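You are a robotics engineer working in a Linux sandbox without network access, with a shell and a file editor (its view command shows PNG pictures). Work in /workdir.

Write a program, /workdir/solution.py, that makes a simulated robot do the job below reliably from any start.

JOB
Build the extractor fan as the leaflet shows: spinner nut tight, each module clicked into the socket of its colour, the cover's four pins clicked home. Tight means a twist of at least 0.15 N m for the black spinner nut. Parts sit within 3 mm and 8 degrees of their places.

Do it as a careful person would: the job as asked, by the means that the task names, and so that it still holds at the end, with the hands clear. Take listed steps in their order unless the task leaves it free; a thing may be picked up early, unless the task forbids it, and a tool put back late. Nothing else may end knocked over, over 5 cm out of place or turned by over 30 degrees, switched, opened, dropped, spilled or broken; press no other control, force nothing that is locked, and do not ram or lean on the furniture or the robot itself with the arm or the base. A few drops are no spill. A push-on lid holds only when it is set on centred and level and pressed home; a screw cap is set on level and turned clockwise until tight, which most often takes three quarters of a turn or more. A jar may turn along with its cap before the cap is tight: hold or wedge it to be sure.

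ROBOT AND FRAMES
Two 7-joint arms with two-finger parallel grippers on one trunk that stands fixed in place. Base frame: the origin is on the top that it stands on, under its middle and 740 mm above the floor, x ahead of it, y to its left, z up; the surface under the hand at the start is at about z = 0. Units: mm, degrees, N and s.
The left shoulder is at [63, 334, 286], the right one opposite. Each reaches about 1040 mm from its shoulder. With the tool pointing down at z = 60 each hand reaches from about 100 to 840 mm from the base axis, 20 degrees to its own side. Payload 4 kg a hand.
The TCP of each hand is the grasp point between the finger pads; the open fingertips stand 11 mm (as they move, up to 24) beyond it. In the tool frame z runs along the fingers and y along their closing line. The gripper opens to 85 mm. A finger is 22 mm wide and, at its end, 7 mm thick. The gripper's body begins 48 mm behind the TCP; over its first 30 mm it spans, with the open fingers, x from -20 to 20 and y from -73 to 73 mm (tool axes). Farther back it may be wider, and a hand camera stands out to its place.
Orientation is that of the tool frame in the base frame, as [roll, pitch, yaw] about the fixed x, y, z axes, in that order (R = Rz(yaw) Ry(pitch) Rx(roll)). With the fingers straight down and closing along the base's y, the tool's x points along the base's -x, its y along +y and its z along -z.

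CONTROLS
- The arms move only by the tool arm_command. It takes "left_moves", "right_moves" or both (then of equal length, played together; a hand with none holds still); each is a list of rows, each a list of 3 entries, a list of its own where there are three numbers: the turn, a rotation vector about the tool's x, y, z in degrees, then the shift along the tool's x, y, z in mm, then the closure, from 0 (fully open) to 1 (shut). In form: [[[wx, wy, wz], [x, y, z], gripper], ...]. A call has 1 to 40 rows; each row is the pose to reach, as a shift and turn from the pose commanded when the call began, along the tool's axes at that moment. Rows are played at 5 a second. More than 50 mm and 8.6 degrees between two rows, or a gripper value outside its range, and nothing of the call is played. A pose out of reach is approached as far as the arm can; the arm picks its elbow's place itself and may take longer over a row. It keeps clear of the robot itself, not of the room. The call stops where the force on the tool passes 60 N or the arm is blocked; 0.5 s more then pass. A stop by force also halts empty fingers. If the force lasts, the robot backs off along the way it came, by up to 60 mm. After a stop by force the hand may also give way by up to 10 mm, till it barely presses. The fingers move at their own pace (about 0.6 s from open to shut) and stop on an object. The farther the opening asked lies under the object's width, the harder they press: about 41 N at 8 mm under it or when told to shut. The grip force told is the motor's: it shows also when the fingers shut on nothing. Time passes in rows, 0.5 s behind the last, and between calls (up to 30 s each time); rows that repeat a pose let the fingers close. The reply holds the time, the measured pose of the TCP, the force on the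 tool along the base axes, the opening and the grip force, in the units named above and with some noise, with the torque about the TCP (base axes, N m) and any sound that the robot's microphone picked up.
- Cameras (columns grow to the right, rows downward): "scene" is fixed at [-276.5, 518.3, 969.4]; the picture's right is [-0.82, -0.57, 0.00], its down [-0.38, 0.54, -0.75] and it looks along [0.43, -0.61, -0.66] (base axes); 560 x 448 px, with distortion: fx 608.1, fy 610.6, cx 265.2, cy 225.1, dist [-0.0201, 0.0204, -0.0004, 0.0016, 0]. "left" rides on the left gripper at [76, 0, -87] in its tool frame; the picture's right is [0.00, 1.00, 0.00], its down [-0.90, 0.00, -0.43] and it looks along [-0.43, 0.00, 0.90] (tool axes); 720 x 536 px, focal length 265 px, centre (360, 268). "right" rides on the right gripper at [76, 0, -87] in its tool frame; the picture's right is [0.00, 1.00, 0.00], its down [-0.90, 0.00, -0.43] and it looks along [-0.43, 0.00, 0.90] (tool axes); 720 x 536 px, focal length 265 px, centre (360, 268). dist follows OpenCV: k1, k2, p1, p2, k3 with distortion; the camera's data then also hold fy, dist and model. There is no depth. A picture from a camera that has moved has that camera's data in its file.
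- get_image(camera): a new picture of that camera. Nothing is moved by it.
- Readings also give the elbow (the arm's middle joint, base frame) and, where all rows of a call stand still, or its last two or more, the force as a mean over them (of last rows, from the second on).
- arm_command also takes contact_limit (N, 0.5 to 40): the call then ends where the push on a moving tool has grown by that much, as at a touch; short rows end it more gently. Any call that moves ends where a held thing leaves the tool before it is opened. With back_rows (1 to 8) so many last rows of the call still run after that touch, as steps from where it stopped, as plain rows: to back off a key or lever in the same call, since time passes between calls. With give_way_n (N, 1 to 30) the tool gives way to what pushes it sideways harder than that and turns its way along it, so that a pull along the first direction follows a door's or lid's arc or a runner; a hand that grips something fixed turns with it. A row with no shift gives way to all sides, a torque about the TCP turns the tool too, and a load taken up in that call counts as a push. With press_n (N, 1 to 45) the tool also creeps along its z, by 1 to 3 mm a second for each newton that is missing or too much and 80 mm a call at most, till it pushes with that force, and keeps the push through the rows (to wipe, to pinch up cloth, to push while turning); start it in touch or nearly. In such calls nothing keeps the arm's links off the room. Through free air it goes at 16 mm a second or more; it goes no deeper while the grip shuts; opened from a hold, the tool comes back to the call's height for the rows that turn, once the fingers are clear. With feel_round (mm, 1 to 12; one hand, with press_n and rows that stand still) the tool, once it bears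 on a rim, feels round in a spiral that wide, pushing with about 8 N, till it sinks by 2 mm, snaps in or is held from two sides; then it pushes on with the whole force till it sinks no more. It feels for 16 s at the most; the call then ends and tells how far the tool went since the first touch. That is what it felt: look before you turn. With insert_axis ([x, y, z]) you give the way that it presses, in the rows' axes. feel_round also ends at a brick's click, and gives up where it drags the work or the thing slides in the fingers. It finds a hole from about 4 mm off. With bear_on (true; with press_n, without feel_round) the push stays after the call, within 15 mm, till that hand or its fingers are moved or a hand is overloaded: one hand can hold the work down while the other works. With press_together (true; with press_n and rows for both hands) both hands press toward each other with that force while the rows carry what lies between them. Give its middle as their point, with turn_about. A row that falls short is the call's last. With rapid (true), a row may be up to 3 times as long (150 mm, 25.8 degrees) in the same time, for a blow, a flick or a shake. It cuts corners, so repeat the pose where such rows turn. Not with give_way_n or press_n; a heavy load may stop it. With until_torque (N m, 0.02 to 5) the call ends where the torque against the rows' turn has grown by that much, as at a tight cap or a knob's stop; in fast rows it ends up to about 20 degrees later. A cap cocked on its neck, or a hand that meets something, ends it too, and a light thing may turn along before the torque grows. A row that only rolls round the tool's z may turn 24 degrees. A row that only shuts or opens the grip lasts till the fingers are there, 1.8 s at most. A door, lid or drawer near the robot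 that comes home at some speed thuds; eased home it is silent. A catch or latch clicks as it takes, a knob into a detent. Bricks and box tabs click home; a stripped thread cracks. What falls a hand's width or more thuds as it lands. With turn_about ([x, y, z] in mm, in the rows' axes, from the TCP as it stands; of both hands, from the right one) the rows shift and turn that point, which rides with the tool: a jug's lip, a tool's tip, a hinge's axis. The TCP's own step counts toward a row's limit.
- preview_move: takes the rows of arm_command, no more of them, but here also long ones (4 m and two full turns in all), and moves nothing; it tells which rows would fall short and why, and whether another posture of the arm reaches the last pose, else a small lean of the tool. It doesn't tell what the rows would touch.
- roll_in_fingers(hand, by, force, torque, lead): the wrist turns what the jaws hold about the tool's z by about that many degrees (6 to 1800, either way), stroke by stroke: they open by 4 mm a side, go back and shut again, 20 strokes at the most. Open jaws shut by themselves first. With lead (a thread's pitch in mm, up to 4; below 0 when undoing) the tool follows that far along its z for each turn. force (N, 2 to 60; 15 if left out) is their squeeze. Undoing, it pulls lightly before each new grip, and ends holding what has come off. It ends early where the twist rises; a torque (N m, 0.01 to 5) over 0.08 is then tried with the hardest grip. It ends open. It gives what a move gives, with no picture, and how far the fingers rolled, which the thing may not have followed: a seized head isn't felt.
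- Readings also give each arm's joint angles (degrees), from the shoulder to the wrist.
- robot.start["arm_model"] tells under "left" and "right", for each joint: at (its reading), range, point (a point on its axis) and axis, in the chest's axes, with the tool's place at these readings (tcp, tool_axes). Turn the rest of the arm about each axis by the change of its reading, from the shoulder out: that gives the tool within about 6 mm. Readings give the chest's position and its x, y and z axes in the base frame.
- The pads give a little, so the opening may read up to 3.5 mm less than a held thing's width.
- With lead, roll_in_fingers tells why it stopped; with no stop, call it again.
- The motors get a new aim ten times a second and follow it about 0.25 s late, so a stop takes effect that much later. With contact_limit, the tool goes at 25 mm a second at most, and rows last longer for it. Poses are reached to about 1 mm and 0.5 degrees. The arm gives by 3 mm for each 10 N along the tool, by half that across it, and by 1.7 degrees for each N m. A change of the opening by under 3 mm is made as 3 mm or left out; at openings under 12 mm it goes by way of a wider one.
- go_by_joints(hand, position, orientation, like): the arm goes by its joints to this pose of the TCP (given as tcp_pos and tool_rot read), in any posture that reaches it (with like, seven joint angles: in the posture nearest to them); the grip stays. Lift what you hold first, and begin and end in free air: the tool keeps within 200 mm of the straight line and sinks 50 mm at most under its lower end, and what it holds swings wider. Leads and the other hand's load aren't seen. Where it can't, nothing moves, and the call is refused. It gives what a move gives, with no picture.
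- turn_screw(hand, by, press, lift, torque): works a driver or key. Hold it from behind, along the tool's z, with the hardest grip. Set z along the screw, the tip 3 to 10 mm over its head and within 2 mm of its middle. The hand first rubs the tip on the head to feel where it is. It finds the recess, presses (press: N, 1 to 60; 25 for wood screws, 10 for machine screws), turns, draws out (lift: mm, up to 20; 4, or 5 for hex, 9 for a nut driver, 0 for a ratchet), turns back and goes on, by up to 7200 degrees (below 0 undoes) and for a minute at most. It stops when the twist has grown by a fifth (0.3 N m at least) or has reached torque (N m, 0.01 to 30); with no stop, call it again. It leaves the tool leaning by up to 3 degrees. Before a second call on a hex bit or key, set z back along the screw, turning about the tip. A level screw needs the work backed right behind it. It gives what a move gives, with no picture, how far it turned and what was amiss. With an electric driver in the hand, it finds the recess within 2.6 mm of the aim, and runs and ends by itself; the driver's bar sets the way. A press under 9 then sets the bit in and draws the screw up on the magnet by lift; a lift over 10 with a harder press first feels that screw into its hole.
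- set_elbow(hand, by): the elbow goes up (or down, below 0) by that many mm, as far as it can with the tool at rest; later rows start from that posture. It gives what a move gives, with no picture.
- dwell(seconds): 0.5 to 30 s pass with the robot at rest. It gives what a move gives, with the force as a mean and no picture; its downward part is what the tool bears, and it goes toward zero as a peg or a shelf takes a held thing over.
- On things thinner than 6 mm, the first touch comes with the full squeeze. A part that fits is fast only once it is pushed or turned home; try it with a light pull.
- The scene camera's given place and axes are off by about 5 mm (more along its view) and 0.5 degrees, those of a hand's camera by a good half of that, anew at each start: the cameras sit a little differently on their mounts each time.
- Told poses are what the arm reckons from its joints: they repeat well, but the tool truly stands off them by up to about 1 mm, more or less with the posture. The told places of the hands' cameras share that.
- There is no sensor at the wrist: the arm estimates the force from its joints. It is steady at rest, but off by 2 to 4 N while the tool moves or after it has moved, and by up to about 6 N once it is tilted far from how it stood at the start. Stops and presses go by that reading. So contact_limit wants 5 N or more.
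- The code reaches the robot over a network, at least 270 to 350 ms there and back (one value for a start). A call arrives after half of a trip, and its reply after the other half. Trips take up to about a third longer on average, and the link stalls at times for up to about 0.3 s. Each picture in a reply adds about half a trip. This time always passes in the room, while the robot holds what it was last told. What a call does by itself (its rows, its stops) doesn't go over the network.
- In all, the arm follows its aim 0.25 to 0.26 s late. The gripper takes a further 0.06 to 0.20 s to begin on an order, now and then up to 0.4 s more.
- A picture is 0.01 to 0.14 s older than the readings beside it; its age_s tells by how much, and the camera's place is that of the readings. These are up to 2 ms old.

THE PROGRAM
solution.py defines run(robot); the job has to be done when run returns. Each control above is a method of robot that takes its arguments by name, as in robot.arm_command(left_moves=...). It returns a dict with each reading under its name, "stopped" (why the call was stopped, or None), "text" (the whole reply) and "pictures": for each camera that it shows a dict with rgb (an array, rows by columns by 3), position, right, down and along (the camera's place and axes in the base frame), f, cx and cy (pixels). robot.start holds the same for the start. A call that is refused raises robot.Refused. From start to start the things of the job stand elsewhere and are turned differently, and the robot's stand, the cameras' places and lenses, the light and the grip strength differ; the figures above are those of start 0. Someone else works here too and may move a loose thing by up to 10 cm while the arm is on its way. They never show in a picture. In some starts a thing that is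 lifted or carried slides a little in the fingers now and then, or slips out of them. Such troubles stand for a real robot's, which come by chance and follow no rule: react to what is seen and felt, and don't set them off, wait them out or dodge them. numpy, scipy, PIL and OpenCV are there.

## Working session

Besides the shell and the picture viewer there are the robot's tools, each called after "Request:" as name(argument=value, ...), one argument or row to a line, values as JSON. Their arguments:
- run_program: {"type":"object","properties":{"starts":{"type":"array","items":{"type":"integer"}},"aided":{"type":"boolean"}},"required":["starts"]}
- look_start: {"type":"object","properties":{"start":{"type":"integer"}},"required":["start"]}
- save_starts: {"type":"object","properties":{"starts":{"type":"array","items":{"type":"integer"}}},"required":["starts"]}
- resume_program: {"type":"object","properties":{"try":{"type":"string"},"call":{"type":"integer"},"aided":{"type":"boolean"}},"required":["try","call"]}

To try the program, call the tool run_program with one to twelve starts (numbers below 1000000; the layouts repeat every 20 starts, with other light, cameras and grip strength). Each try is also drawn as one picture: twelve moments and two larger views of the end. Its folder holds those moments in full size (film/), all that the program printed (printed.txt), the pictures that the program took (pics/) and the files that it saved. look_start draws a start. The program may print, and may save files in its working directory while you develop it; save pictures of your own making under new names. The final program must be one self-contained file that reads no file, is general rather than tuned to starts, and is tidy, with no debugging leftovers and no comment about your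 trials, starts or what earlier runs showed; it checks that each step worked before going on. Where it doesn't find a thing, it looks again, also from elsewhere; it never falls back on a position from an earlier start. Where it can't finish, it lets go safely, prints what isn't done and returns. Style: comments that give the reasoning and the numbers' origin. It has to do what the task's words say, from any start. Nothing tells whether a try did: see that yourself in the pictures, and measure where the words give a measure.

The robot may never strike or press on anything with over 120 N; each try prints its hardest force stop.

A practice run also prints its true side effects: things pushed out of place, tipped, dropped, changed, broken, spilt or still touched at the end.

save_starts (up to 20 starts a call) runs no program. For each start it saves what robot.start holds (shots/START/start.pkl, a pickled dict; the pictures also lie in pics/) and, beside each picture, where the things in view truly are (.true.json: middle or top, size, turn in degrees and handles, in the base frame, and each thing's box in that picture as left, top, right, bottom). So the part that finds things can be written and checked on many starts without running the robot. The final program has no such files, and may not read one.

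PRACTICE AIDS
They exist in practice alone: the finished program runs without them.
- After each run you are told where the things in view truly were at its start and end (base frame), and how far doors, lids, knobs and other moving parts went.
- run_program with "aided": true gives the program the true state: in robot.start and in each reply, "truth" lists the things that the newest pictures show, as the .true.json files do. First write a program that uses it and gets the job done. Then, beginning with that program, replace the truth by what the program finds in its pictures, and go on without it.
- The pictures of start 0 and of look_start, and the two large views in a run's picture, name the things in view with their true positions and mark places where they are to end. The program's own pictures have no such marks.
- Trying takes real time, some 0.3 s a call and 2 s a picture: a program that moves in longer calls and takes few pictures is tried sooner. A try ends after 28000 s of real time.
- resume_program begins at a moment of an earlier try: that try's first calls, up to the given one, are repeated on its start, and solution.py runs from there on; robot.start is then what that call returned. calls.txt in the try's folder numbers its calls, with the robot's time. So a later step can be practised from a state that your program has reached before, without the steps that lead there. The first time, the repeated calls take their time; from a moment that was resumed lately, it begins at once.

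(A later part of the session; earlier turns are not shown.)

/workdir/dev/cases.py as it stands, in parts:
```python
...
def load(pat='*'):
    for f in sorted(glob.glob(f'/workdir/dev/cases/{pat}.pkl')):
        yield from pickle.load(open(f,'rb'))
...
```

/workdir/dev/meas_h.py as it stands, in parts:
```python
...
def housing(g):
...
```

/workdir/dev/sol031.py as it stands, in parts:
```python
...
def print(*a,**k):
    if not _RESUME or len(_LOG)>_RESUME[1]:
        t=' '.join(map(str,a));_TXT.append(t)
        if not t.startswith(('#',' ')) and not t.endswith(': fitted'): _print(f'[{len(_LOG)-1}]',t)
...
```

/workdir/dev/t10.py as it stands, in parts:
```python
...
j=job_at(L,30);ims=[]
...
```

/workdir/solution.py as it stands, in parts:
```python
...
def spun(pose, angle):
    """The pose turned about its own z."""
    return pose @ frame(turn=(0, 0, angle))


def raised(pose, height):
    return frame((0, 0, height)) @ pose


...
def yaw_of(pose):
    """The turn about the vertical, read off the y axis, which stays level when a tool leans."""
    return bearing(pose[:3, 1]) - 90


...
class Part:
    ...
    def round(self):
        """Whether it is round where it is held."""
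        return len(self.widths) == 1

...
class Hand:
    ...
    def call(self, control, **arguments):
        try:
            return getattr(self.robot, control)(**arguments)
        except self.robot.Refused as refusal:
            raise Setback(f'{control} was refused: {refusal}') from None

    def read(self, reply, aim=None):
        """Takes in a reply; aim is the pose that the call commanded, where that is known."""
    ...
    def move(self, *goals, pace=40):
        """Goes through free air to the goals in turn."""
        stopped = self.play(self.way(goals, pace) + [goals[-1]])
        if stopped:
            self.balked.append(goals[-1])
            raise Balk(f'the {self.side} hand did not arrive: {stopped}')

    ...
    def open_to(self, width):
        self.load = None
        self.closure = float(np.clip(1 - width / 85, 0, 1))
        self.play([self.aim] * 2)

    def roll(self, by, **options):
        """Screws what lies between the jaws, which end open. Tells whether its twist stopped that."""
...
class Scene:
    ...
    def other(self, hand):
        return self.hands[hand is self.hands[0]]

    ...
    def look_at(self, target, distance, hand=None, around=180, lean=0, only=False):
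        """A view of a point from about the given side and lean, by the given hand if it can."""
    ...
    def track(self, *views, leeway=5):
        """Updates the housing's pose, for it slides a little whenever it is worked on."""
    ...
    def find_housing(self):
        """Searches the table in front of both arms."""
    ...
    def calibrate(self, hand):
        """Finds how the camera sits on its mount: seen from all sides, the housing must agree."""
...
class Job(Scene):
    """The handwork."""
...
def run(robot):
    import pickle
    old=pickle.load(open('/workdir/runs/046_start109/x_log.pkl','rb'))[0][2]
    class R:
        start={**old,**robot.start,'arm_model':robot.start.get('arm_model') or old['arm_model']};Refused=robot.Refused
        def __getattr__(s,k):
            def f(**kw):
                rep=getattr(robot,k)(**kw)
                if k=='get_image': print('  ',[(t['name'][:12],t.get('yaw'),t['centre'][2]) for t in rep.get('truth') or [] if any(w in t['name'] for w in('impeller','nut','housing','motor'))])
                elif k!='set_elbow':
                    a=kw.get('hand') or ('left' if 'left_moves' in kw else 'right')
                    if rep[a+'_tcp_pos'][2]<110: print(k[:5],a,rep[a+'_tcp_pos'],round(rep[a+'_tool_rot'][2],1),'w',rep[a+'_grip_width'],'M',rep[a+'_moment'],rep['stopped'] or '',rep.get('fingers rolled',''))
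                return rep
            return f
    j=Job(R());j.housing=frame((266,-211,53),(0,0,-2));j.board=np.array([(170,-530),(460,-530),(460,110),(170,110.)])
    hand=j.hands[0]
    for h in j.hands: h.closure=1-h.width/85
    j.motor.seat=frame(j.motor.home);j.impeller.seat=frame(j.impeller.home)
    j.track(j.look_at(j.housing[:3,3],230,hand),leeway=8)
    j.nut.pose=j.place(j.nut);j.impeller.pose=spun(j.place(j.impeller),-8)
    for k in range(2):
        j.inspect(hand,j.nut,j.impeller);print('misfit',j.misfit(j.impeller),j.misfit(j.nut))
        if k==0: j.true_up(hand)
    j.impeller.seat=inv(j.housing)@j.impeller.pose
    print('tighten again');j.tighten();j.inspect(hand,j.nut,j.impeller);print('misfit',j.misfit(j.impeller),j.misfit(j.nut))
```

```bash
cd /workdir; sed -n 265,400p src/5_job.py
```

```text
        target = apply(part.pose, part.middle)
        if norm(target[:2] - self.housing[:2, 3]) < 110:
            target[2] = max(target[2], self.housing[2, 3] + 20)
        # One hand takes all the views, for the two arms disagree by a millimetre or two.
        hand = min(self.hands, key=lambda hand: norm(hand.shoulder - target))
        views = []
        for side in SIDES:
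            with suppress(Setback):     # close to the trunk, one side may be out of reach
                views.append(self.look_at(target, 190 + part.patches[0][1], hand, *side, only=True))
        region = norm(PLAN_PLACES - target[:2], axis=-1) < 90
        score, pose = self.make_out(views, part, region) if len(views) > 1 else (0, None)
        part.pose = pose if score > GOOD - 0.1 else None    # on the grey table, a pin shows only faintly
        return region

    def note(self, view, parts):
        for part in parts:
            if part.pose is None:
                part.pose = self.recognise(view, part)

    def search(self, parts):
        """Looks over the whole board for missing parts, stretch by stretch. Gives each stretch's views."""
        middle = self.board.mean(0)
        length = max(np.diff(self.board[:3], axis=0), key=norm)
        stretches = {share: [] for share in (-0.35, 0, 0.35)}
        for (around, lean), share in product(SIDES, stretches):
            if any(part.pose is None for part in parts):
                view = self.look_at((*(middle + share * length), self.level), 300, None, around, lean / 2)
                stretches[share].append(view)
                self.note(view, parts)
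        return stretches.values()

    def sight(self, part):
        """Finds a part anew, for it may have been moved or have fallen. Gives a close view of it."""
        unseen = outside(self.board, PLAN_PLACES) < 200
        for _ in range(4):
            stretches = self.search([part])
            if part.pose is None:
                part.upset = True
                _, part.pose = max((self.make_out(views, part, unseen) for views in stretches),
                                   key=lambda seen: seen[0])
            if part.pose is not None and part.upset:
                unseen &= ~self.examine(part)
            if part.pose is not None:
                expected = apply(part.pose, (0, 0, part.height))
                view = self.look_at(expected, 215, self.best_grip(part)[0], only=True)
                if part.upset:
                    return view
                part.pose = self.recognise(view, part, part.pose)
                if part.pose is not None and norm(part.pose[:2, 3] - expected[:2]) < 50:
                    return view
        raise Setback(f'the {part.name} was not found')

    def inspect(self, hand, *parts):
        """Measures from two viewpoints how parts sit in their places."""
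        top = apply(self.place(parts[0]), (0, 0, parts[0].height))
        at_hand = norm(hand.pose[:2, 3] - top[:2]) < 30
        views = [hand.look() if at_hand else self.look_at(top, 190, hand, around=240),
                 self.look_at(top, 190, hand, lean=15)]
        if self.cover not in parts:
            self.track(*views)
        for part in parts:
            others = [] if part is self.cover else self.things(but=part)
            match = fit(part.shape, part.pose, views, (2, 2, 3, 2, 2, 8), (9, 6, 4, 2.5, 2), others)
            if match.support < GOOD - 0.1:
                raise Setback(f'the {part.name} is not seen in its place')
            part.pose = match.pose


class Job(Scene):
    """The handwork."""

    # ---- choosing a grip

    def ways_in(self, part, held):
        """The tool poses that put a held part in its place. It keeps its turn as far as it can."""
        place = self.place(part)
        if part.period:
            off = yaw_of(part.pose) - yaw_of(place)
            lead = 2.5 * (part is self.impeller)    # the nut will drag it back by about as much
            return [spun(place, off - wrap(off, part.period) + lead) @ inv(held)]
        return [spun(place, yaw) @ inv(held) for yaw in range(0, 360, 15)]

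    def ways_down(self, part, held, spot):
        """The tool poses that stand a held part on a spot of the board, or else lay it on its side."""
        lean = lean_against(held)
        if part.shape is PIN or not UPRIGHT[0] < lean < UPRIGHT[1]:
            lean = np.clip(lean - np.copysign(90, lean), -55, 40)
        points = np.vstack([apply(held, part.shape.corners), *finger_corners(max(part.widths))])
        poses = [tool_pose((*spot, 0), yaw, lean) for yaw in range(0, 360, 15)]
        return [raised(pose, self.level - apply(pose, points)[:, 2].min()) for pose in poses]

    def weigh_grips(self, part, pose, spot):
        """The best way to take a part from a pose to its place or, if fallen, a spot: (cost, grip)."""
        there, best = replace(part, pose=pose), (np.inf, None)
        for (cost, grip, width), hand in product(sorted(grips(there), key=lambda way: way[0]), self.hands):
            held = inv(grip) @ pose
            cost += hand.strain(grip)
            if cost < best[0]:
                cost += max(0, 8 - self.room(grip, width + SPARE, but=part)) ** 2 / 4
            if cost < best[0]:
                ways = self.ways_in(there, held) if there.goes_in(held) else self.ways_down(part, held, spot)
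                cost += min(map(hand.strain, ways))
            if cost < best[0]:
                best = (cost, (hand, grip, width))
        return best

    def best_grip(self, part):
        """The hand, tool pose and width by which a part is best taken."""
        _, way = self.weigh_grips(part, part.pose, self.free_spot(part) if part.fallen else None)
        if way is None:
            raise Setback(f'the {part.name} is out of reach')
        return way

    def awkwardness(self, hand, pose):
        """How ill a tool pose suits a hand with its load."""
        return hand.strain(pose) + max(0, 8 - self.room(pose, hand.width + SPARE, hand.load))

    def best_way_down(self, hand):
        """The tool pose that leaves the held part where and how it is easiest to take up again."""
        def cost(way):
            next_grip, _ = self.weigh_grips(part, way @ hand.held, spot)
            return self.awkwardness(hand, way) + min(next_grip, 1000)

        part, spot = hand.load, self.free_spot(hand.load)
        if part.shape is PIN and not part.fallen:       # back into the hole that it came from
            return min((spun(part.pose, yaw) @ inv(hand.held) for yaw in range(0, 360, 15)), key=cost)
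        return min(self.ways_down(part, hand.held, spot), key=cost)

    # ---- taking and leaving

    def take(self, part, view):
        """Grips a part that a view has just shown, and lifts it. Gives the hand that holds it."""
        hand, grip, width = self.best_grip(part)
        self.make_way(self.other(hand), self.housing[:3, 3])
        within = inv(part.pose) @ grip
        hover = (apply(part.pose, part.shape.corners)[:, 2].max() + 15
```

```bash
cd /workdir; cat src/4_hand.py src/2_kit.py
```

```text
# ---------------------------------------------------------------------------------------- hands

CAMERA = np.array([76, 0, -87])     # in the tool's frame
# Points on the underside of the camera, round the gripper's body and round the wrist.
BODY = np.array([*product((65, 100), (-45, 0, 45), [-70]),
                 *product((-50, 45), (-45, 0, 45), (*range(-100, -200, -15), -250, -310))])
WRIST = 309.5                       # from the TCP back to the wrist's centre (from arm_model)
REACH = (260, 715)                  # from shoulder to wrist, with the elbow 4 degrees off its stops
UPRIGHT = (-60, 47)                 # leaning farther at the board, the wrist or the camera meets it
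HEADROOM = 330                      # well over the top of the leaflet, the tallest thing about
PLAIN = (0, 12, 0, 85, 0, 83, 0)    # joint angles: elbow up, fingers down, high in front of the shoulder


def tip_length(width):
    """How far the fingertips stand beyond the TCP: they swing on links 57 mm long."""
    return np.sqrt(57.15 ** 2 - (width / 2 - 6.5) ** 2) - 33.4


def tool_pose(at, yaw, lean=0):
    """Fingers down, the camera opposite to the yaw's bearing; a lean lowers the camera."""
    return frame(at, (0, 0, yaw)) @ frame(turn=(0, 180 - lean, 0))


def finger_corners(width):
    """The convex pieces of both fingers in the tool's frame: pad, back, inner and outer link."""
    face, tip = width / 2, tip_length(width)
    pieces = [[(11, face, tip), (11, face + 8, tip), (11, face, tip - 38), (11, face + 8, tip - 38)],
              [(8, face + 8, tip - 6), (8, face + 14, tip - 10), (15, face + 8, -48), (15, face + 31, -40)],
              [(20, face, tip - 40), (20, face + 16, tip - 40), (20, 0, -55), (20, 30, -55)],
              [(14, face + 8, tip - 52), (14, face + 26, tip - 47), (14, 50, -88), (14, 73, -78)]]
    return [np.array([(i * x, side * y, z) for x, y, z in piece for i in (-1, 1)])
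            for piece in pieces for side in (-1, 1)]


def hand_points(width):
    """Points all over the fingers, and on the rest of the hand, in the tool's frame."""
    midpoints = [(piece[:, None] + piece)[np.triu_indices(8)] / 2 for piece in finger_corners(width)]
    return np.vstack([BODY, *midpoints])


def lean_against(held):
    """The tool's lean when what it holds is upright."""
    return np.degrees(np.arctan2(-held[0, 2], -held[2, 2]))


def grips(part):
    """The ways to hold a part across its axis with the closing line level: (cost, tool pose, width)."""
    first = bearing(part.pose[2]) if part.round and part.fallen else 0
    leans = (-50, -45, -35, -15, 0, 15, 35, 40) if part.fallen else (0, 10, 20, -10, 30, -20)
    for lean, turn in product(leans, range(0, 360, 15 if part.round else 90)):
        side, width = spun(part.pose, first + turn), part.widths[turn // 90 % len(part.widths)]
        against = wrap(lean + np.degrees(np.arctan2(-side[2, 0], side[2, 2])))
        if abs(side[2, 1]) > 0.45:
            continue
        # A leaning finger dips with one corner; the part then sits 4 mm nearer to that corner.
        height = part.waist if part.fallen else part.grip + 7 * abs(np.sin(np.radians(against)))
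        tips = side @ frame((0, 0, height), (0, 180 - against, 0))
        pose = tips @ frame((-4 * np.sign(lean), 0, -tip_length(width)))
        futile = UPRIGHT[1] < against < -UPRIGHT[0]      # nearly enough to stand it up
        yield abs(against) / 3 + 30 * abs(side[2, 1]) + 12 * futile, pose, width


class Hand:
    """One arm with its gripper and camera."""

    def __init__(self, robot, side):
        self.robot, self.side = robot, side
        self.model = model = robot.start['arm_model'][side]
        self.chest = frame(robot.start['chest position'])
        self.shoulder = apply(self.chest, (*model['point'][0][:2], 0))
        self.outward = np.sign(self.shoulder[1])
        # +1 if the last joint's reading grows with the tool's yaw
        self.sense = -np.sign(np.dot(model['axis'][6], model['tool_axes'][2]))
        self.mount, self.tint = np.eye(4), None
        self.closure = 0.0
        self.load = self.held = None    # the part in the fingers, and its pose in the tool's frame
        self.heard = ''
        self.balked = []                # poses that the arm failed to reach
        self.read(robot.start)

    def call(self, control, **arguments):
        try:
            return getattr(self.robot, control)(**arguments)
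        except self.robot.Refused as refusal:
            raise Setback(f'{control} was refused: {refusal}') from None

    def read(self, reply, aim=None):
        """Takes in a reply; aim is the pose that the call commanded, where that is known."""
        self.pose = frame(reply[f'{self.side}_tcp_pos'])
        self.pose[:3, :3] = Rotation.from_euler('xyz', reply[f'{self.side}_tool_rot'],
                                                degrees=True).as_matrix()
        # Rows count from the commanded pose, which isn't told. The true one scatters round it by
        # 0.3 mm and stays behind it under a push; a stop brings the two together again.
        miss = np.eye(4) if aim is None else inv(self.pose) @ aim
        keep = 0.7 if norm(miss[:3, 3]) < 1.5 else 0 if reply['stopped'] else 1
        self.aim = self.pose @ frame(keep * miss[:3, 3], keep * turn_of(miss))
        self.width = reply[f'{self.side}_grip_width']
        self.joints = reply[f'{self.side}_joint angles']
        self.heard += reply.get('heard') or ''
        stopped = reply['stopped'] or ''
        if self.load and ('left the tool' in stopped or self.width < min(self.load.widths) - 5):
            lost, self.load = self.load, None
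            # It is looked for under the hand, standing as it stood before.
            lost.pose = frame((*(self.pose @ self.held - lost.pose)[:2, 3], 0)) @ lost.pose
            raise Setback(f'the {lost.name} slipped out of the fingers')
        return stopped

    def bearing(self, point):
        return bearing(point[:2] - self.shoulder[:2])

    def rest(self, y):
        """An easy pose high over the table."""
        at = np.array([390, y, 280])
        return tool_pose(at, self.bearing(at) + 180)

    def pose_for(self, joints):
        """The tool's pose at some joint angles."""
        model, pose = self.model, self.chest
        for angle, at, point, axis in zip(joints, model['at'], model['point'], model['axis']):
            pose = pose @ frame(point, np.multiply(axis, angle - at)) @ inv(frame(point))
        tool = frame(model['tcp'])
        tool[:3, :3] = np.transpose(model['tool_axes'])
        return pose @ tool

    def above(self, pose, height):
        """A pose, raised if need be until neither the hand nor its load reaches below a height."""
        points = hand_points(self.width)
        if self.load:
            points = np.vstack([points, apply(self.held, self.load.shape.corners)])
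        return raised(pose, max(0, height - apply(pose, points)[:, 2].min()))

    def cramped(self, pose):
        """Whether the arm would have to fold nearly to its stop for a pose."""
        return norm(apply(pose, (0, 0, -WRIST)) - self.shoulder) < REACH[0] - 15

    def strain(self, pose):
        """How awkward a pose is for this arm; infinite if it can't take it."""
        wrist = apply(pose, (0, 0, -WRIST))
        # The last joint is at its middle with the camera turned away from the shoulder.
        twist = abs(wrap(yaw_of(pose) - self.bearing(wrist) - 180))
        reach, from_other_arm = norm(wrist - self.shoulder), norm(wrist[:2] - self.shoulder[:2] * (1, -1))
        by_trunk = wrist[0] < self.shoulder[0] + 40
        if twist > 135 or by_trunk or from_other_arm < 150 or not REACH[0] < reach < REACH[1]:
            return np.inf
        # Folded up, stretched out or near the other arm, it swings its elbow far to move.
        awkward = (2 * (1 - ramp(reach, REACH[0], REACH[0] + 70)) + 8 * ramp(reach, REACH[1] - 50, REACH[1])
                   + 3 * (1 - ramp(from_other_arm, 150, 200)))
        failures = sum(near(pose, other, 60, angle) for other in self.balked for angle in (35, 181))
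        return (twist / 90) ** 2 + awkward + 3 * failures

    def play(self, poses, **options):
        """Plays poses as rows, 20 a call so that none turns by half a circle. Tells why it stopped."""
        for first in range(0, len(poses), 20):
            batch = poses[first:first + 20]
            steps = [inv(self.aim) @ pose for pose in batch]
            rows = [[turn_of(step).tolist(), step[:3, 3].tolist(), self.closure] for step in steps]
            reply = self.call('arm_command', **{f'{self.side}_moves': rows}, **options)
            stopped = self.read(reply, None if 'press_n' in options else batch[-1])
            if stopped:
                return stopped
            if not options and not near(self.pose, self.aim, 1.5, 1.5):
                self.aim = self.pose    # nothing pushes, so it stands where it is commanded to
                if not near(self.pose, batch[-1], 8, 5):
                    return 'it fell short'
        return ''

    def way(self, goals, pace):
        """The poses on straight lines through some goals, pace mm apart."""
        poses, here, joint = [], self.aim, self.joints[6]
        for goal in goals:
            # Turn the way round that keeps the last joint within its range.
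            swing = wrap(self.bearing(goal[:3, 3]) - self.bearing(here[:3, 3]))
            turn = min(wrap(yaw_of(goal) - yaw_of(here)) + np.array([0, -360, 360]),
                       key=lambda angle: abs(joint + self.sense * (angle - swing)))
            joint += self.sense * (turn - swing)
            rest = turn_of(inv(here) @ frame(turn=(0, 0, -turn)) @ goal)
            shift = goal[:3, 3] - here[:3, 3]
            count = int(max(norm(shift) / pace, (abs(turn) + norm(rest)) / 8)) + 1
            for share in np.arange(1, count + 1) / count:
                poses.append(frame(turn=(0, 0, share * turn)) @ here @ frame(turn=share * rest))
                poses[-1][:3, 3] = here[:3, 3] + share * shift
            here = goal
        return poses

    def move(self, *goals, pace=40):
        """Goes through free air to the goals in turn."""
        stopped = self.play(self.way(goals, pace) + [goals[-1]])
        if stopped:
            self.balked.append(goals[-1])
            raise Balk(f'the {self.side} hand did not arrive: {stopped}')

    def raise_elbow(self):
        """Left alone, the elbow drifts sideways from move to move until the shoulder meets its stops."""
        self.read(self.call('set_elbow', hand=self.side, by=200), self.aim)

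    def unwind(self):
        """Takes the arm back into its plain posture if work close to the trunk has wound it up."""
        if abs(self.joints[2]) < 65 and abs(self.joints[4]) < 120:
            return
        with suppress(Balk):    # with a joint at its end, it gets only part of the way
            self.move(self.above(self.pose, HEADROOM), pace=25)
        # No straight line leads back. The joints go in turn: the arm, the wrist's rolls, then its bend.
        # While it rolls, the wrist is bent only a little, so that the hand sweeps a narrow cone.
        roll, bend, last = self.joints[4], max(self.joints[5], -25), self.joints[6]
        for posture in ((*PLAIN[:4], roll, bend, last), (*PLAIN[:4], 0, bend, 0), PLAIN):
            steps = int(abs(np.subtract(posture, self.joints)).max() / 35) + 1
            for joints in np.linspace(self.joints, posture, steps + 1)[1:]:
                pose = self.above(self.pose_for(joints), HEADROOM)
                angles = Rotation.from_matrix(pose[:3, :3]).as_euler('xyz', degrees=True)
                with suppress(self.robot.Refused):      # the way to the next step may still be open
                    self.read(self.robot.go_by_joints(hand=self.side, position=pose[:3, 3].tolist(),
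                                                      orientation=angles.tolist(), like=joints.tolist()))

    def rise(self, height, pace=10):
        self.move(raised(self.aim, height), pace=pace)

    def lower(self, depth, force, pace=2):
        """Goes straight down by depth, or until it bears on something with up to force."""
        count = min(int(abs(depth) / pace) + 1, 20)
        stopped = self.play([raised(self.aim, -depth * (k + 1) / count) for k in range(count)],
                            contact_limit=force)
        if self.pose[2, 3] - self.aim[2, 3] > 1.5:  # ease off, or it would spring down as the fingers open
            self.play([self.pose])
        return stopped

    def open_to(self, width):
        self.load = None
        self.closure = float(np.clip(1 - width / 85, 0, 1))
        self.play([self.aim] * 2)

    def roll(self, by, **options):
        """Screws what lies between the jaws, which end open. Tells whether its twist stopped that."""
        self.load, stopped = None, ''
        while by >= 6 and not stopped:      # a call lasts a minute at the most
            reply = self.call('roll_in_fingers', hand=self.side, by=by, force=15, lead=THREAD_PITCH,
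                              **options)
            stopped = self.read(reply)
            by -= max(reply.get('fingers rolled', 0), 30)
        self.closure = 1 - self.width / 85
        return 'twist' in stopped

    def look(self):
        fingers = Shape([('plain', corners) for corners in finger_corners(self.width)])
        view = View(self.call('get_image', camera=self.side)['pictures'][self.side], self.mount,
                    [(fingers, self.pose)])
        if self.tint is None:
            # The first picture is a wide one; its brighter parts are the grey table and white things.
            logs = view.logs(view.rgb[:FINGER_ROW].reshape(-1, 3))
            logs = logs[logs.max(1) < np.log(260)]
            bright = logs[logs.mean(1) > np.median(logs.mean(1))]
            self.tint = np.median(bright - bright.mean(1, keepdims=True), axis=0)
        view.tint = self.tint
        return view


# -------------------------------------------------------------------------------------- the kit
# The sizes were measured on the parts from several camera views. The housing's frame lies in the
# middle of its plate's top; a part's frame lies in the middle of its foot.

SOCKETS = {'red': (-58, -56), 'green': (58, -56), 'orange': (-58, 56), 'blue': (58, 56)}
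POSTS = [(66, 0), (0, 66), (-66, 0), (0, -66)]
PLATE_HEIGHT = 44       # of the plate's top over the work board, on its two blocks
SOCKET_HEIGHT = 7.4
POST_RADIUS, POST_HEIGHT = 7.5, 36
COVER_TOP = 42
BUILT_HEIGHT = 61       # nothing stands higher over the plate than a pin that is not yet pressed
THREAD_PITCH = 1.25


def housing_shape():
    ring = lathe([(1, 0)], sides=16)
    duct, edge = 46 * ring, 80 * ring / abs(ring).max(1, keepdims=True)
    pieces = [('plain', np.array([rim[j] + (0, 0, z) for rim in (duct, edge) for j in (k - 1, k)
                                  for z in (-3, 0)])) for k in range(16)]       # the plate
    pieces += [('plain', box(43, 43, -43, -26))]                                # the motor's seat
    pieces += [('plain', box(124, 26, -PLATE_HEIGHT, -3) + (0, y, 0)) for y in (-67, 67)]
    wall = [(23.7, 29.6, 0), (23.7, 29.6, SOCKET_HEIGHT), (20.6, 26.6, SOCKET_HEIGHT),
            (19, 25, 6.6), (19, 25, 0)]
    signs = [(1, 1), (-1, 1), (-1, -1), (1, -1), (1, 1)]
    for (colour, (x, y)), side in product(SOCKETS.items(), range(4)):
        pieces.append((colour, np.array([(x + i * length / 2, y + j * width / 2, z)
                                         for length, width, z in wall for i, j in signs[side:side + 2]])))
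    pieces += [('plain', lathe([(POST_RADIUS, 0), (POST_RADIUS, POST_HEIGHT)], post, 12)) for post in POSTS]
    return Shape(pieces)


def impeller_shape():
    rim = [(14, 7), (36.8, 13.7), (38.8, 13.4), (40.3, 11.7), (43.1, 0.5)]
    blade = apply(frame((0, 0, 5.9), (17.5, 0, 0)),
                  [(r, side * half, z) for r, half in rim for side in (-1, 1) for z in (-0.8, 0.8)])
    return Shape([('teal', lathe([(16, 0), (16, 23)])), ('hole', disc(4.25, 23))]
                 + [('teal', apply(frame(turn=(0, 0, 30 + 60 * k)), blade)) for k in range(6)])


HOUSING = housing_shape()
IMPELLER = impeller_shape()
MOTOR = Shape([('black', box(36, 36, 0, 20, 0.3)), ('orange', lathe([(16.3, 20), (16.3, 29)])),
               ('steel', lathe([(10.1, 29), (10.1, 33)])),
               ('steel', lathe([(4, 33), (4, 64.5), (3, 65.5)], sides=12))])
NUT = Shape([('black', lathe([(13, 0), (13, 11.5), (9, 16)])), ('sheen', disc(9, 16))])
COVER = Shape([('white', box(167.2, 167.2, 0, COVER_TOP)), ('plain', lathe([(17, COVER_TOP), (17, 57)]))]
              + [('hole', disc(4, COVER_TOP, post)) for post in POSTS])
PIN = Shape([('grey', lathe([(9, 18), (9, 26.2), (7.3, 28)])),
             ('grey', lathe([(1.8, 0), (3, 3), (3, 18)], sides=12))])
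# Where the stem is if a pin that is taken for an upright one really stands on its head.
UPTURNED_STEM = Shape([('grey', lathe([(3, 28), (3, 43), (1.8, 46)], sides=12))])
RACK = Shape([('plain', box(175, 26, 0, 19.7))])
PIN_IN_RACK = Shape([('grey', lathe([(9, 18), (9, 26.2), (7.3, 28)])), ('plain', lathe([(14, 0), (14, 18)]))])


@dataclass(eq=False)
class Part:
    name: str
    shape: Shape
    patches: list       # what it is searched by, as (colour, radius, height); its own colour first
    period: float       # it looks the same after this turn; 0 if round
    grip: float         # the fingertips' height over its foot when it is held from above
    waist: float        # where they cross its axis when it is held aslant, having fallen over
    widths: tuple       # its width there: one if round, else along its y and its x
    home: tuple         # its place in the housing's frame
    entry: float        # so far over its place it meets what guides it
    loose: float = 0    # so far over its place it stops until it is screwed or pressed home
    pose: np.ndarray = None     # where it was last seen
    upset: bool = False         # it has been handled, so it needn't stand on the board any more
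    clicked: bool = False
    seat: np.ndarray = None     # once it is fitted: its pose in the housing's frame

    @property
    def colour(self):
        return self.patches[0][0]

    @property
    def height(self):
        return self.shape.corners[:, 2].max()

    @property
    def middle(self):
        return 0, 0, self.patches[0][2]

    @property
    def round(self):
        """Whether it is round where it is held."""
        return len(self.widths) == 1

    @property
    def fallen(self):
        return tilt_of(self.pose) > 25

    def goes_in(self, held):
        """Whether it can be set in as it is held. A pin can't be stood up first, so it goes in aslant."""
        return not self.fallen or (self.shape is PIN and abs(lean_against(held)) < 60)


def kit():
    """The parts in the leaflet's order."""
    parts = [Part('motor', MOTOR, [('orange', 20, 26), ('steel', 10, 33)], 90, 36.5, 50, (8,),
                  (0, 0, -40), 14),
             Part('impeller', IMPELLER, [('teal', 34, 10)], 60, 14, 18, (32,), (0, 0, -7), 33),
             Part('nut', NUT, [('black', 13, 10), ('steel', 13, 10)], 0, 2.6, 7, (26,), (0, 0, 16), 10, 7)]
    parts += [Part(f'{colour} module', Shape([(colour, box(18, 24, 0, 26, 0.6))]), [(colour, 14, 15)],
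                   180, 12, 15, (24, 18), (*at, 0), SOCKET_HEIGHT, 6.3) for colour, at in SOCKETS.items()]
    parts += [Part('cover', COVER, [('white', 83, COVER_TOP)], 180, 44.5, 52, (34,), (0, 0, -3), 39)]
    parts += [Part(f'pin {number}', PIN, [('grey', 9, 24)], 0, 19.5, 21, (18,), (*post, 23), 16, 10)
              for number, post in enumerate(POSTS, 1)]
    return parts
```

```bash
cd /workdir; sed -n 105,150p runs/047_start318/calls.txt | cut -c1-200; cat runs/048_start318/printed.txt | head -30; ls runs | tail -3
```

```text
105 352.9 s arm_command
106 354.4 s arm_command
107 354.9 s get_image
108 360.5 s arm_command
109 361.6 s arm_command
110 363.5 s arm_command
111 365.2 s set_elbow
112 368.9 s arm_command
113 369.3 s get_image
114 371.5 s arm_command
115 373.5 s arm_command
116 375.6 s arm_command
117 376.1 s get_image
118 378.6 s arm_command
119 380.5 s arm_command
120 388.0 s roll_in_fingers
121 390.9 s arm_command
122 398.4 s roll_in_fingers
123 401.3 s arm_command
124 408.8 s roll_in_fingers
125 411.8 s arm_command
126 419.3 s roll_in_fingers
127 422.2 s arm_command
128 429.9 s roll_in_fingers
129 432.8 s arm_command
130 440.4 s roll_in_fingers
131 443.2 s arm_command
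132 455.3 s roll_in_fingers
133 456.8 s arm_command
134 468.9 s roll_in_fingers
135 470.4 s arm_command
136 472.5 s arm_command
137 474.0 s arm_command
138 476.6 s arm_command
139 480.3 s arm_command
140 480.8 s get_image
141 485.9 s arm_command
142 486.3 s get_image
143 489.4 s arm_command
144 489.8 s get_image
145 492.6 s arm_command
146 493.1 s get_image
147 494.8 s arm_command
148 496.8 s arm_command
149 498.6 s arm_command
150 500.5 s arm_command
   [('fan motor', -92.0, 46.0), ('fan impeller', -101.0, 57.0), ('black spinne', -120.0, 77.0), ('fan housing', -92.0, 49.0)]
   [('fan motor', -92.0, 46.0), ('fan impeller', -101.0, 57.0), ('black spinne', -120.0, 77.0), ('fan housing', -92.0, 49.0)]
   [('fan motor', -92.0, 46.0), ('fan impeller', -101.0, 57.0), ('black spinne', -120.0, 77.0), ('fan housing', -92.0, 49.0)]
Traceback (most recent call last):
  File "solution.py", line 1550, in run
    j.inspect(hand,j.nut,j.impeller);print('misfit',j.misfit(j.impeller),j.misfit(j.nut))
    ~~~~~~~~~^^^^^^^^^^^^^^^^^^^^^^^
  File "solution.py", line 1145, in inspect
    self.track(*views)
    ~~~~~~~~~~^^^^^^^^
  File "solution.py", line 971, in track
    raise Setback('the housing is not where it was')
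<run_path>.Setback: the housing is not where it was
047_start322
047_start323
048_start318
```

```bash
cd /workdir; python - <<'E'
s=open('solution.py').read()
s=s.replace("    j.track(j.look_at(j.housing[:3,3],230,hand),leeway=8)\n",
"""    j.board=None
    j.find_housing();print(j.housing[:3,3],yaw_of(j.housing))
    for h in j.hands[::-1]: j.calibrate(h)
    print(j.housing[:3,3],yaw_of(j.housing),j.level)
    j.board=np.array([(170,-530),(460,-530),(460,110),(170,110.)])
""")
open('solution.py','w').write(s)
E
tail -30 solution.py
```

```text
def run(robot):
    import pickle
    old=pickle.load(open('/workdir/runs/046_start109/x_log.pkl','rb'))[0][2]
    class R:
        start={**old,**robot.start,'arm_model':robot.start.get('arm_model') or old['arm_model']};Refused=robot.Refused
        def __getattr__(s,k):
            def f(**kw):
                rep=getattr(robot,k)(**kw)
                if k=='get_image': print('  ',[(t['name'][:12],t.get('yaw'),t['centre'][2]) for t in rep.get('truth') or [] if any(w in t['name'] for w in('impeller','nut','housing','motor'))])
                elif k!='set_elbow':
                    a=kw.get('hand') or ('left' if 'left_moves' in kw else 'right')
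                    if rep[a+'_tcp_pos'][2]<110: print(k[:5],a,rep[a+'_tcp_pos'],round(rep[a+'_tool_rot'][2],1),'w',rep[a+'_grip_width'],'M',rep[a+'_moment'],rep['stopped'] or '',rep.get('fingers rolled',''))
                return rep
            return f
    j=Job(R());j.housing=frame((266,-211,53),(0,0,-2));j.board=np.array([(170,-530),(460,-530),(460,110),(170,110.)])
    hand=j.hands[0]
    for h in j.hands: h.closure=1-h.width/85
    j.motor.seat=frame(j.motor.home);j.impeller.seat=frame(j.impeller.home)
    j.board=None
    j.find_housing();print(j.housing[:3,3],yaw_of(j.housing))
    for h in j.hands[::-1]: j.calibrate(h)
    print(j.housing[:3,3],yaw_of(j.housing),j.level)
    j.board=np.array([(170,-530),(460,-530),(460,110),(170,110.)])
    j.nut.pose=j.place(j.nut);j.impeller.pose=spun(j.place(j.impeller),-8)
    for k in range(2):
        j.inspect(hand,j.nut,j.impeller);print('misfit',j.misfit(j.impeller),j.misfit(j.nut))
        if k==0: j.true_up(hand)
    j.impeller.seat=inv(j.housing)@j.impeller.pose
    print('tighten again');j.tighten();j.inspect(hand,j.nut,j.impeller);print('misfit',j.misfit(j.impeller),j.misfit(j.nut))
```

Request:
resume_program(
  try="047_start318",
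  call=141,
  aided=true,
)

```text
start 318: the program ran to its end; ended at 649 s after 67 calls; force stops 0; side effects: none; picture: runs/049_start318/film.png
truly, at the start (base frame, mm): fan motor middle [415.0, -10.0, 42.0], turned -90.0 degrees; fan impeller middle [227.0, 60.0, 21.0], turned -90.0 degrees; louvred fan cover middle [331.0, -420.0, 38.0], turned -90.0 degrees; black spinner nut middle [415.0, -90.0, 17.0], turned -90.0 degrees; blue timer module middle [195.0, -28.0, 22.0], turned -90.0 degrees; green humidity module middle [195.0, -84.0, 22.0], turned -90.0 degrees; orange terminal module middle [245.0, -28.0, 22.0], turned -90.0 degrees; red fuse module middle [245.0, -84.0, 22.0], turned -90.0 degrees; grey push pin middle [201.0, -355.0, 25.0], turned -90.0 degrees; grey push pin middle [201.0, -400.0, 25.0], turned -90.0 degrees; grey push pin middle [201.0, -445.0, 25.0], turned -90.0 degrees; grey push pin middle [201.0, -490.0, 25.0], turned -90.0 degrees; extractor fan leaflet middle [598.0, -167.0, 133.0], turned -88.0 degrees; fan housing middle [265.0, -210.0, 49.0], turned -90.0 degrees; yellow t-shirt middle [406.0, -655.0, 39.0], its own corners (two of the hem, then the upper outer ends) [[403.0, -736.0, 6.0], [383.0, -661.0, 5.0], [503.0, -636.0, 5.0], [334.0, -718.0, 7.0]], the middle of its top edge [456.0, -562.0, 6.0], 17% lying open; brown work board middle [315.0, -210.0, 25.0], turned -90.0 degrees
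truly, at the end (base frame, mm): fan motor middle [267.0, -209.0, 46.0], turned -78.0 degrees; fan impeller middle [267.0, -209.0, 57.0], turned -88.0 degrees; louvred fan cover middle [332.0, -420.0, 38.0], turned -90.0 degrees; black spinner nut middle [267.0, -209.0, 77.0], turned -109.0 degrees; blue timer module middle [196.0, -28.0, 22.0], turned -90.0 degrees; green humidity module middle [196.0, -84.0, 22.0], turned -90.0 degrees; orange terminal module middle [246.0, -28.0, 22.0], turned -90.0 degrees; red fuse module middle [246.0, -84.0, 22.0], turned -90.0 degrees; grey push pin middle [202.0, -355.0, 25.0], turned -90.0 degrees; grey push pin middle [202.0, -400.0, 25.0], turned -90.0 degrees; grey push pin middle [202.0, -445.0, 25.0], turned -90.0 degrees; grey push pin middle [202.0, -490.0, 25.0], turned -90.0 degrees; fan housing middle [267.0, -209.0, 49.0], turned -80.0 degrees; brown work board middle [316.0, -210.0, 25.0], turned -90.0 degrees; yellow t-shirt middle [406.0, -655.0, 39.0], its own corners (two of the hem, then the upper outer ends) [[403.0, -736.0, 6.0], [383.0, -661.0, 5.0], [503.0, -636.0, 5.0], [334.0, -718.0, 7.0]], the middle of its top edge [456.0, -562.0, 6.0], 17% lying open; shallow washing basket middle [416.0, -664.0, 43.0], turned -89.0 degrees
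[266.4, -209.2, 83.1] -60.3 w 48.9 M [-0.23, 0.21, -0.02]  
   [('fan motor', -84.0, 46.0), ('fan impeller', -93.0, 57.0), ('black spinne', -113.0, 77.0), ('fan housing', -86.0, 49.0)]
   [('fan motor', -84.0, 46.0), ('fan impeller', -93.0, 57.0), ('black spinne', -113.0, 77.0), ('fan housing', -86.0, 49.0)]
misfit (np.float64(0.1266398291999279), np.float64(0.6993232370578824), np.float64(7.182577926409934)) (np.float64(0.8420164135594449), np.float64(-0.9361023124020562), np.float64(1.7332815955833347))
tighten again
   [('fan motor', -84.0, 46.0), ('fan impeller', -93.0, 57.0), ('black spinne', -113.0, 77.0), ('fan housing', -86.0, 49.0)]
   [('fan motor', -84.0, 46.0), ('fan impeller', -93.0, 57.0), ('black spinne', -113.0, 77.0), ('fan housing', -86.0, 49.0)]
arm_c left [265.5, -209.3, 82.9] -69.1 w 48.9 M [-0.12, 0.33, -0.04]  
arm_c left [266.0, -209.3, 83.2] -69.2 w 31.6 M [-0.15, 0.38, -0.06]  
arm_c left [266.8, -209.2, 83.1] -62.0 w 31.6 M [0.1, 0.1, -0.12]  
arm_c left [266.0, -209.2, 82.8] -62.0 w 48.3 M [0.09, 0.26, -0.1]  
   [('fan motor', -77.0, 46.0), ('fan impeller', -86.0, 57.0), ('black spinne', -106.0, 77.0), ('fan housing', -79.0, 49.0)]
arm_c right [283.6, -295.1, 102.2] -79.3 w 37.3 M [-0.03, 0.13, 0.19]  
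arm_c right [281.0, -282.9, 86.7] -78.8 w 37.3 M [-0.07, 0.12, 0.32]  
arm_c right [281.0, -283.0, 86.8] -78.8 w 14.0 M [-0.13, 0.3, 0.33]  
   [('fan motor', -77.0, 46.0), ('fan impeller', -86.0, 57.0), ('black spinne', -106.0, 77.0), ('fan housing', -79.0, 49.0)]
arm_c left [266.3, -208.7, 95.0] 58.6 w 44.3 M [-0.09, 0.35, -0.06]  
roll_ left [267.3, -209.1, 94.8] 34.1 w 39.2 M [-0.17, 0.14, -0.05] the twist at the wrist rose to the torque asked for 20.0
arm_c left [266.0, -208.3, 95.4] 58.6 w 39.2 M [-0.17, 0.31, -0.04]  
roll_ left [267.3, -208.9, 95.4] 33.8 w 39.2 M [-0.2, 0.21, -0.09] the twist at the wrist rose to the torque asked for 22.0
arm_c left [267.3, -208.9, 95.4] 33.8 w 44.3 M [-0.19, 0.22, -0.09]  
arm_c right [281.3, -283.2, 86.6] -79.2 w 34.3 M [0.07, 0.24, 0.17]  
   [('fan motor', -78.0, 46.0), ('fan impeller', -88.0, 57.0), ('black spinne', -109.0, 77.0), ('fan housing', -80.0, 49.0)]
   [('fan motor', -78.0, 46.0), ('fan impeller', -88.0, 57.0), ('black spinne', -109.0, 77.0), ('fan housing', -80.0, 49.0)]
misfit (np.float64(0.5003637555692015), np.float64(0.010380250899061139), np.float64(7.957799442246625)) (np.float64(0.07168093459226237), np.float64(0.13805196066682868), np.float64(0.6115049618606089))
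```

```bash
cd /workdir; cp dev/final_047.py solution.py; cat >> solution.py <<'E'


def run(robot):
    import pickle
    old=pickle.load(open('/workdir/runs/046_start109/x_log.pkl','rb'))[0][2]
    def tr(rep): return [(t['name'][4:9],t.get('yaw'),t['centre'][2]) for t in rep.get('truth') or [] if any(w in t['name'] for w in('impeller','nut','housing','motor'))]
    class R:
        start={**old,**robot.start,'arm_model':robot.start.get('arm_model') or old['arm_model']};Refused=robot.Refused
        def __getattr__(s,k):
            def f(**kw):
                rep=getattr(robot,k)(**kw)
                if k=='get_image': print('  ',tr(rep))
                elif k!='set_elbow':
                    a=kw.get('hand') or ('left' if 'left_moves' in kw else 'right')
                    if rep[a+'_tcp_pos'][2]<110: print(k[:5],a,rep[a+'_tcp_pos'],round(rep[a+'_tool_rot'][2],1),'w',rep[a+'_grip_width'],'Mz',rep[a+'_moment'][2],(rep['stopped'] or '')[:30],rep.get('fingers rolled',''))
                return rep
            return f
    j=Job(R())
    hand=min(j.hands,key=lambda h:abs(h.width-44)); holder=j.other(hand)
    hand.closure=1-44/85; holder.closure=1
    print(hand.side,hand.pose[:3,3],hand.width,holder.width)
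    g=hand.pose.copy()
    look=lambda: hand.call('get_image',camera='scene')
    look()
    def strokes(by,n):
        tight=0
        for k in range(n):
            hand.move(raised(g if by>0 else spun(g,70),-min(0.24*k,1) if by>0 else -1),pace=6)
            if by>0: t=hand.roll(70,torque=0.4)
            else:
                rep=hand.call('roll_in_fingers',hand=hand.side,by=-70,force=40,lead=-1.25,torque=1.0);hand.read(rep);print(rep['text'][-300:]);t=0
                hand.open_to(44)
            look()
            tight=tight+1 if t else 0
            if tight==2: break
    strokes(70,12)
    print('undo');strokes(-70,2)
    print('again');strokes(70,6)
E
```

```text
(no output)
```

Request:
resume_program(
  try="047_start318",
  call=119,
  aided=true,
)

```text
start 318: the program ran to its end; ended at 552 s after 45 calls; force stops 0; side effects: fan housing is still touched; picture: runs/050_start318/film.png
truly, at the start (base frame, mm): fan motor middle [415.0, -10.0, 42.0], turned -90.0 degrees; fan impeller middle [227.0, 60.0, 21.0], turned -90.0 degrees; louvred fan cover middle [331.0, -420.0, 38.0], turned -90.0 degrees; black spinner nut middle [415.0, -90.0, 17.0], turned -90.0 degrees; blue timer module middle [195.0, -28.0, 22.0], turned -90.0 degrees; green humidity module middle [195.0, -84.0, 22.0], turned -90.0 degrees; orange terminal module middle [245.0, -28.0, 22.0], turned -90.0 degrees; red fuse module middle [245.0, -84.0, 22.0], turned -90.0 degrees; grey push pin middle [201.0, -355.0, 25.0], turned -90.0 degrees; grey push pin middle [201.0, -400.0, 25.0], turned -90.0 degrees; grey push pin middle [201.0, -445.0, 25.0], turned -90.0 degrees; grey push pin middle [201.0, -490.0, 25.0], turned -90.0 degrees; extractor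 fan leaflet middle [598.0, -167.0, 133.0], turned -88.0 degrees; fan housing middle [265.0, -210.0, 49.0], turned -90.0 degrees; yellow t-shirt middle [406.0, -655.0, 39.0], its own corners (two of the hem, then the upper outer ends) [[403.0, -736.0, 6.0], [383.0, -661.0, 5.0], [503.0, -636.0, 5.0], [334.0, -718.0, 7.0]], the middle of its top edge [456.0, -562.0, 6.0], 17% lying open; brown work board middle [315.0, -210.0, 25.0], turned -90.0 degrees
truly, at the end (base frame, mm): fan motor middle [267.0, -210.0, 46.0], turned -91.0 degrees; fan impeller middle [267.0, -210.0, 57.0], turned -93.0 degrees; louvred fan cover middle [332.0, -420.0, 38.0], turned -90.0 degrees; black spinner nut middle [267.0, -210.0, 77.0], turned -119.0 degrees; blue timer module middle [196.0, -28.0, 22.0], turned -90.0 degrees; green humidity module middle [196.0, -84.0, 22.0], turned -90.0 degrees; orange terminal module middle [246.0, -28.0, 22.0], turned -90.0 degrees; red fuse module middle [246.0, -84.0, 22.0], turned -90.0 degrees; grey push pin middle [202.0, -355.0, 25.0], turned -90.0 degrees; grey push pin middle [202.0, -400.0, 25.0], turned -90.0 degrees; grey push pin middle [202.0, -445.0, 25.0], turned -90.0 degrees; grey push pin middle [202.0, -490.0, 25.0], turned -90.0 degrees; fan housing middle [267.0, -210.0, 49.0], turned -93.0 degrees; brown work board middle [316.0, -210.0, 25.0], turned -90.0 degrees; extractor fan leaflet middle [598.0, -167.0, 133.0], turned -88.0 degrees; yellow t-shirt middle [406.0, -655.0, 39.0], its own corners (two of the hem, then the upper outer ends) [[403.0, -736.0, 6.0], [383.0, -661.0, 5.0], [503.0, -636.0, 5.0], [334.0, -718.0, 7.0]], the middle of its top edge [456.0, -562.0, 6.0], 17% lying open
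6, -209.3, 95.6] 48.4 w 38.9 Mz 0.0 the twist at the wrist rose to 2.0
   [('motor', -91.0, 46.0), ('impel', -91.0, 58.0), ('k spi', -119.0, 77.0), ('housi', -93.0, 49.0)]
arm_c left [265.8, -209.4, 95.6] 56.1 w 38.9 Mz -0.09  
roll_ left [266.1, -209.6, 95.6] 46.0 w 38.9 Mz 0.05 the twist at the wrist rose to 2.0
   [('motor', -91.0, 46.0), ('impel', -92.0, 57.0), ('k spi', -119.0, 77.0), ('housi', -93.0, 49.0)]
undo
arm_c left [267.2, -209.7, 95.3] -13.8 w 38.9 Mz -0.06  
roll_ left [265.8, -210.5, 95.5] 56.3 w 38.3 Mz 0.02  -70.0
0.17, -0.17, 0.0]
right_grip_width: 14.0
right_finger_force: 42.6
right_joint angles: [-21.3, 32.4, 16.1, 141.4, -51.1, 49.0, -0.3]
right_elbow: [270.2, -418.0, 639.9]
chest position: [-0.1, -0.1, 285.9]
chest axes: [[1.0, 0.0, 0.0], [0.0, 1.0, 0.0], [0.0, 0.0, 1.0]]
fingers rolled: -70.0
strokes: 2
arm_c left [266.0, -210.2, 96.5] 56.3 w 44.3 Mz 0.0  
   [('motor', -90.0, 46.0), ('impel', -91.0, 58.0), ('k spi', -51.0, 77.0), ('housi', -90.0, 49.0)]
arm_c left [266.6, -209.8, 95.6] -13.6 w 44.3 Mz -0.02  
roll_ left [265.9, -210.2, 96.2] 56.4 w 38.3 Mz -0.05  -70.0
0.16, 0.22, -0.1]
right_grip_width: 14.0
right_finger_force: 43.2
right_joint angles: [-21.2, 32.5, 16.1, 141.3, -51.1, 49.1, -0.3]
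right_elbow: [270.2, -418.0, 639.9]
chest position: [-0.1, -0.1, 285.9]
chest axes: [[1.0, 0.0, 0.0], [0.0, 1.0, 0.0], [0.0, 0.0, 1.0]]
fingers rolled: -70.0
strokes: 2
arm_c left [265.9, -210.2, 96.1] 56.4 w 44.3 Mz -0.05  
   [('motor', -91.0, 46.0), ('impel', -92.0, 58.0), ('k spi', 19.0, 77.0), ('housi', -91.0, 49.0)]
again
arm_c left [266.1, -210.0, 96.0] 56.4 w 44.3 Mz -0.03  
roll_ left [266.5, -209.8, 95.7] -13.8 w 38.3 Mz -0.02  70.0
   [('motor', -92.0, 46.0), ('impel', -93.0, 58.0), ('k spi', -51.0, 77.0), ('housi', -91.0, 49.0)]
arm_c left [266.0, -209.2, 96.6] 56.6 w 38.3 Mz -0.12  
roll_ left [265.9, -210.4, 96.5] -13.4 w 38.3 Mz -0.11  70.0
   [('motor', -94.0, 46.0), ('impel', -96.0, 57.0), ('k spi', -118.0, 77.0), ('housi', -92.0, 49.0)]
arm_c left [267.4, -209.2, 95.9] 56.1 w 38.3 Mz -0.11  
roll_ left [267.1, -209.1, 96.0] 48.6 w 38.9 Mz -0.04 the twist at the wrist rose to 2.0
   [('motor', -92.0, 46.0), ('impel', -93.0, 57.0), ('k spi', -119.0, 77.0), ('housi', -93.0, 49.0)]
arm_c left [266.4, -209.8, 94.9] 56.3 w 38.9 Mz -0.03  
roll_ left [266.9, -209.9, 96.0] 47.2 w 38.9 Mz 0.05 the twist at the wrist rose to 2.0
   [('motor', -91.0, 46.0), ('impel', -93.0, 57.0), ('k spi', -119.0, 77.0), ('housi', -93.0, 49.0)]
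```

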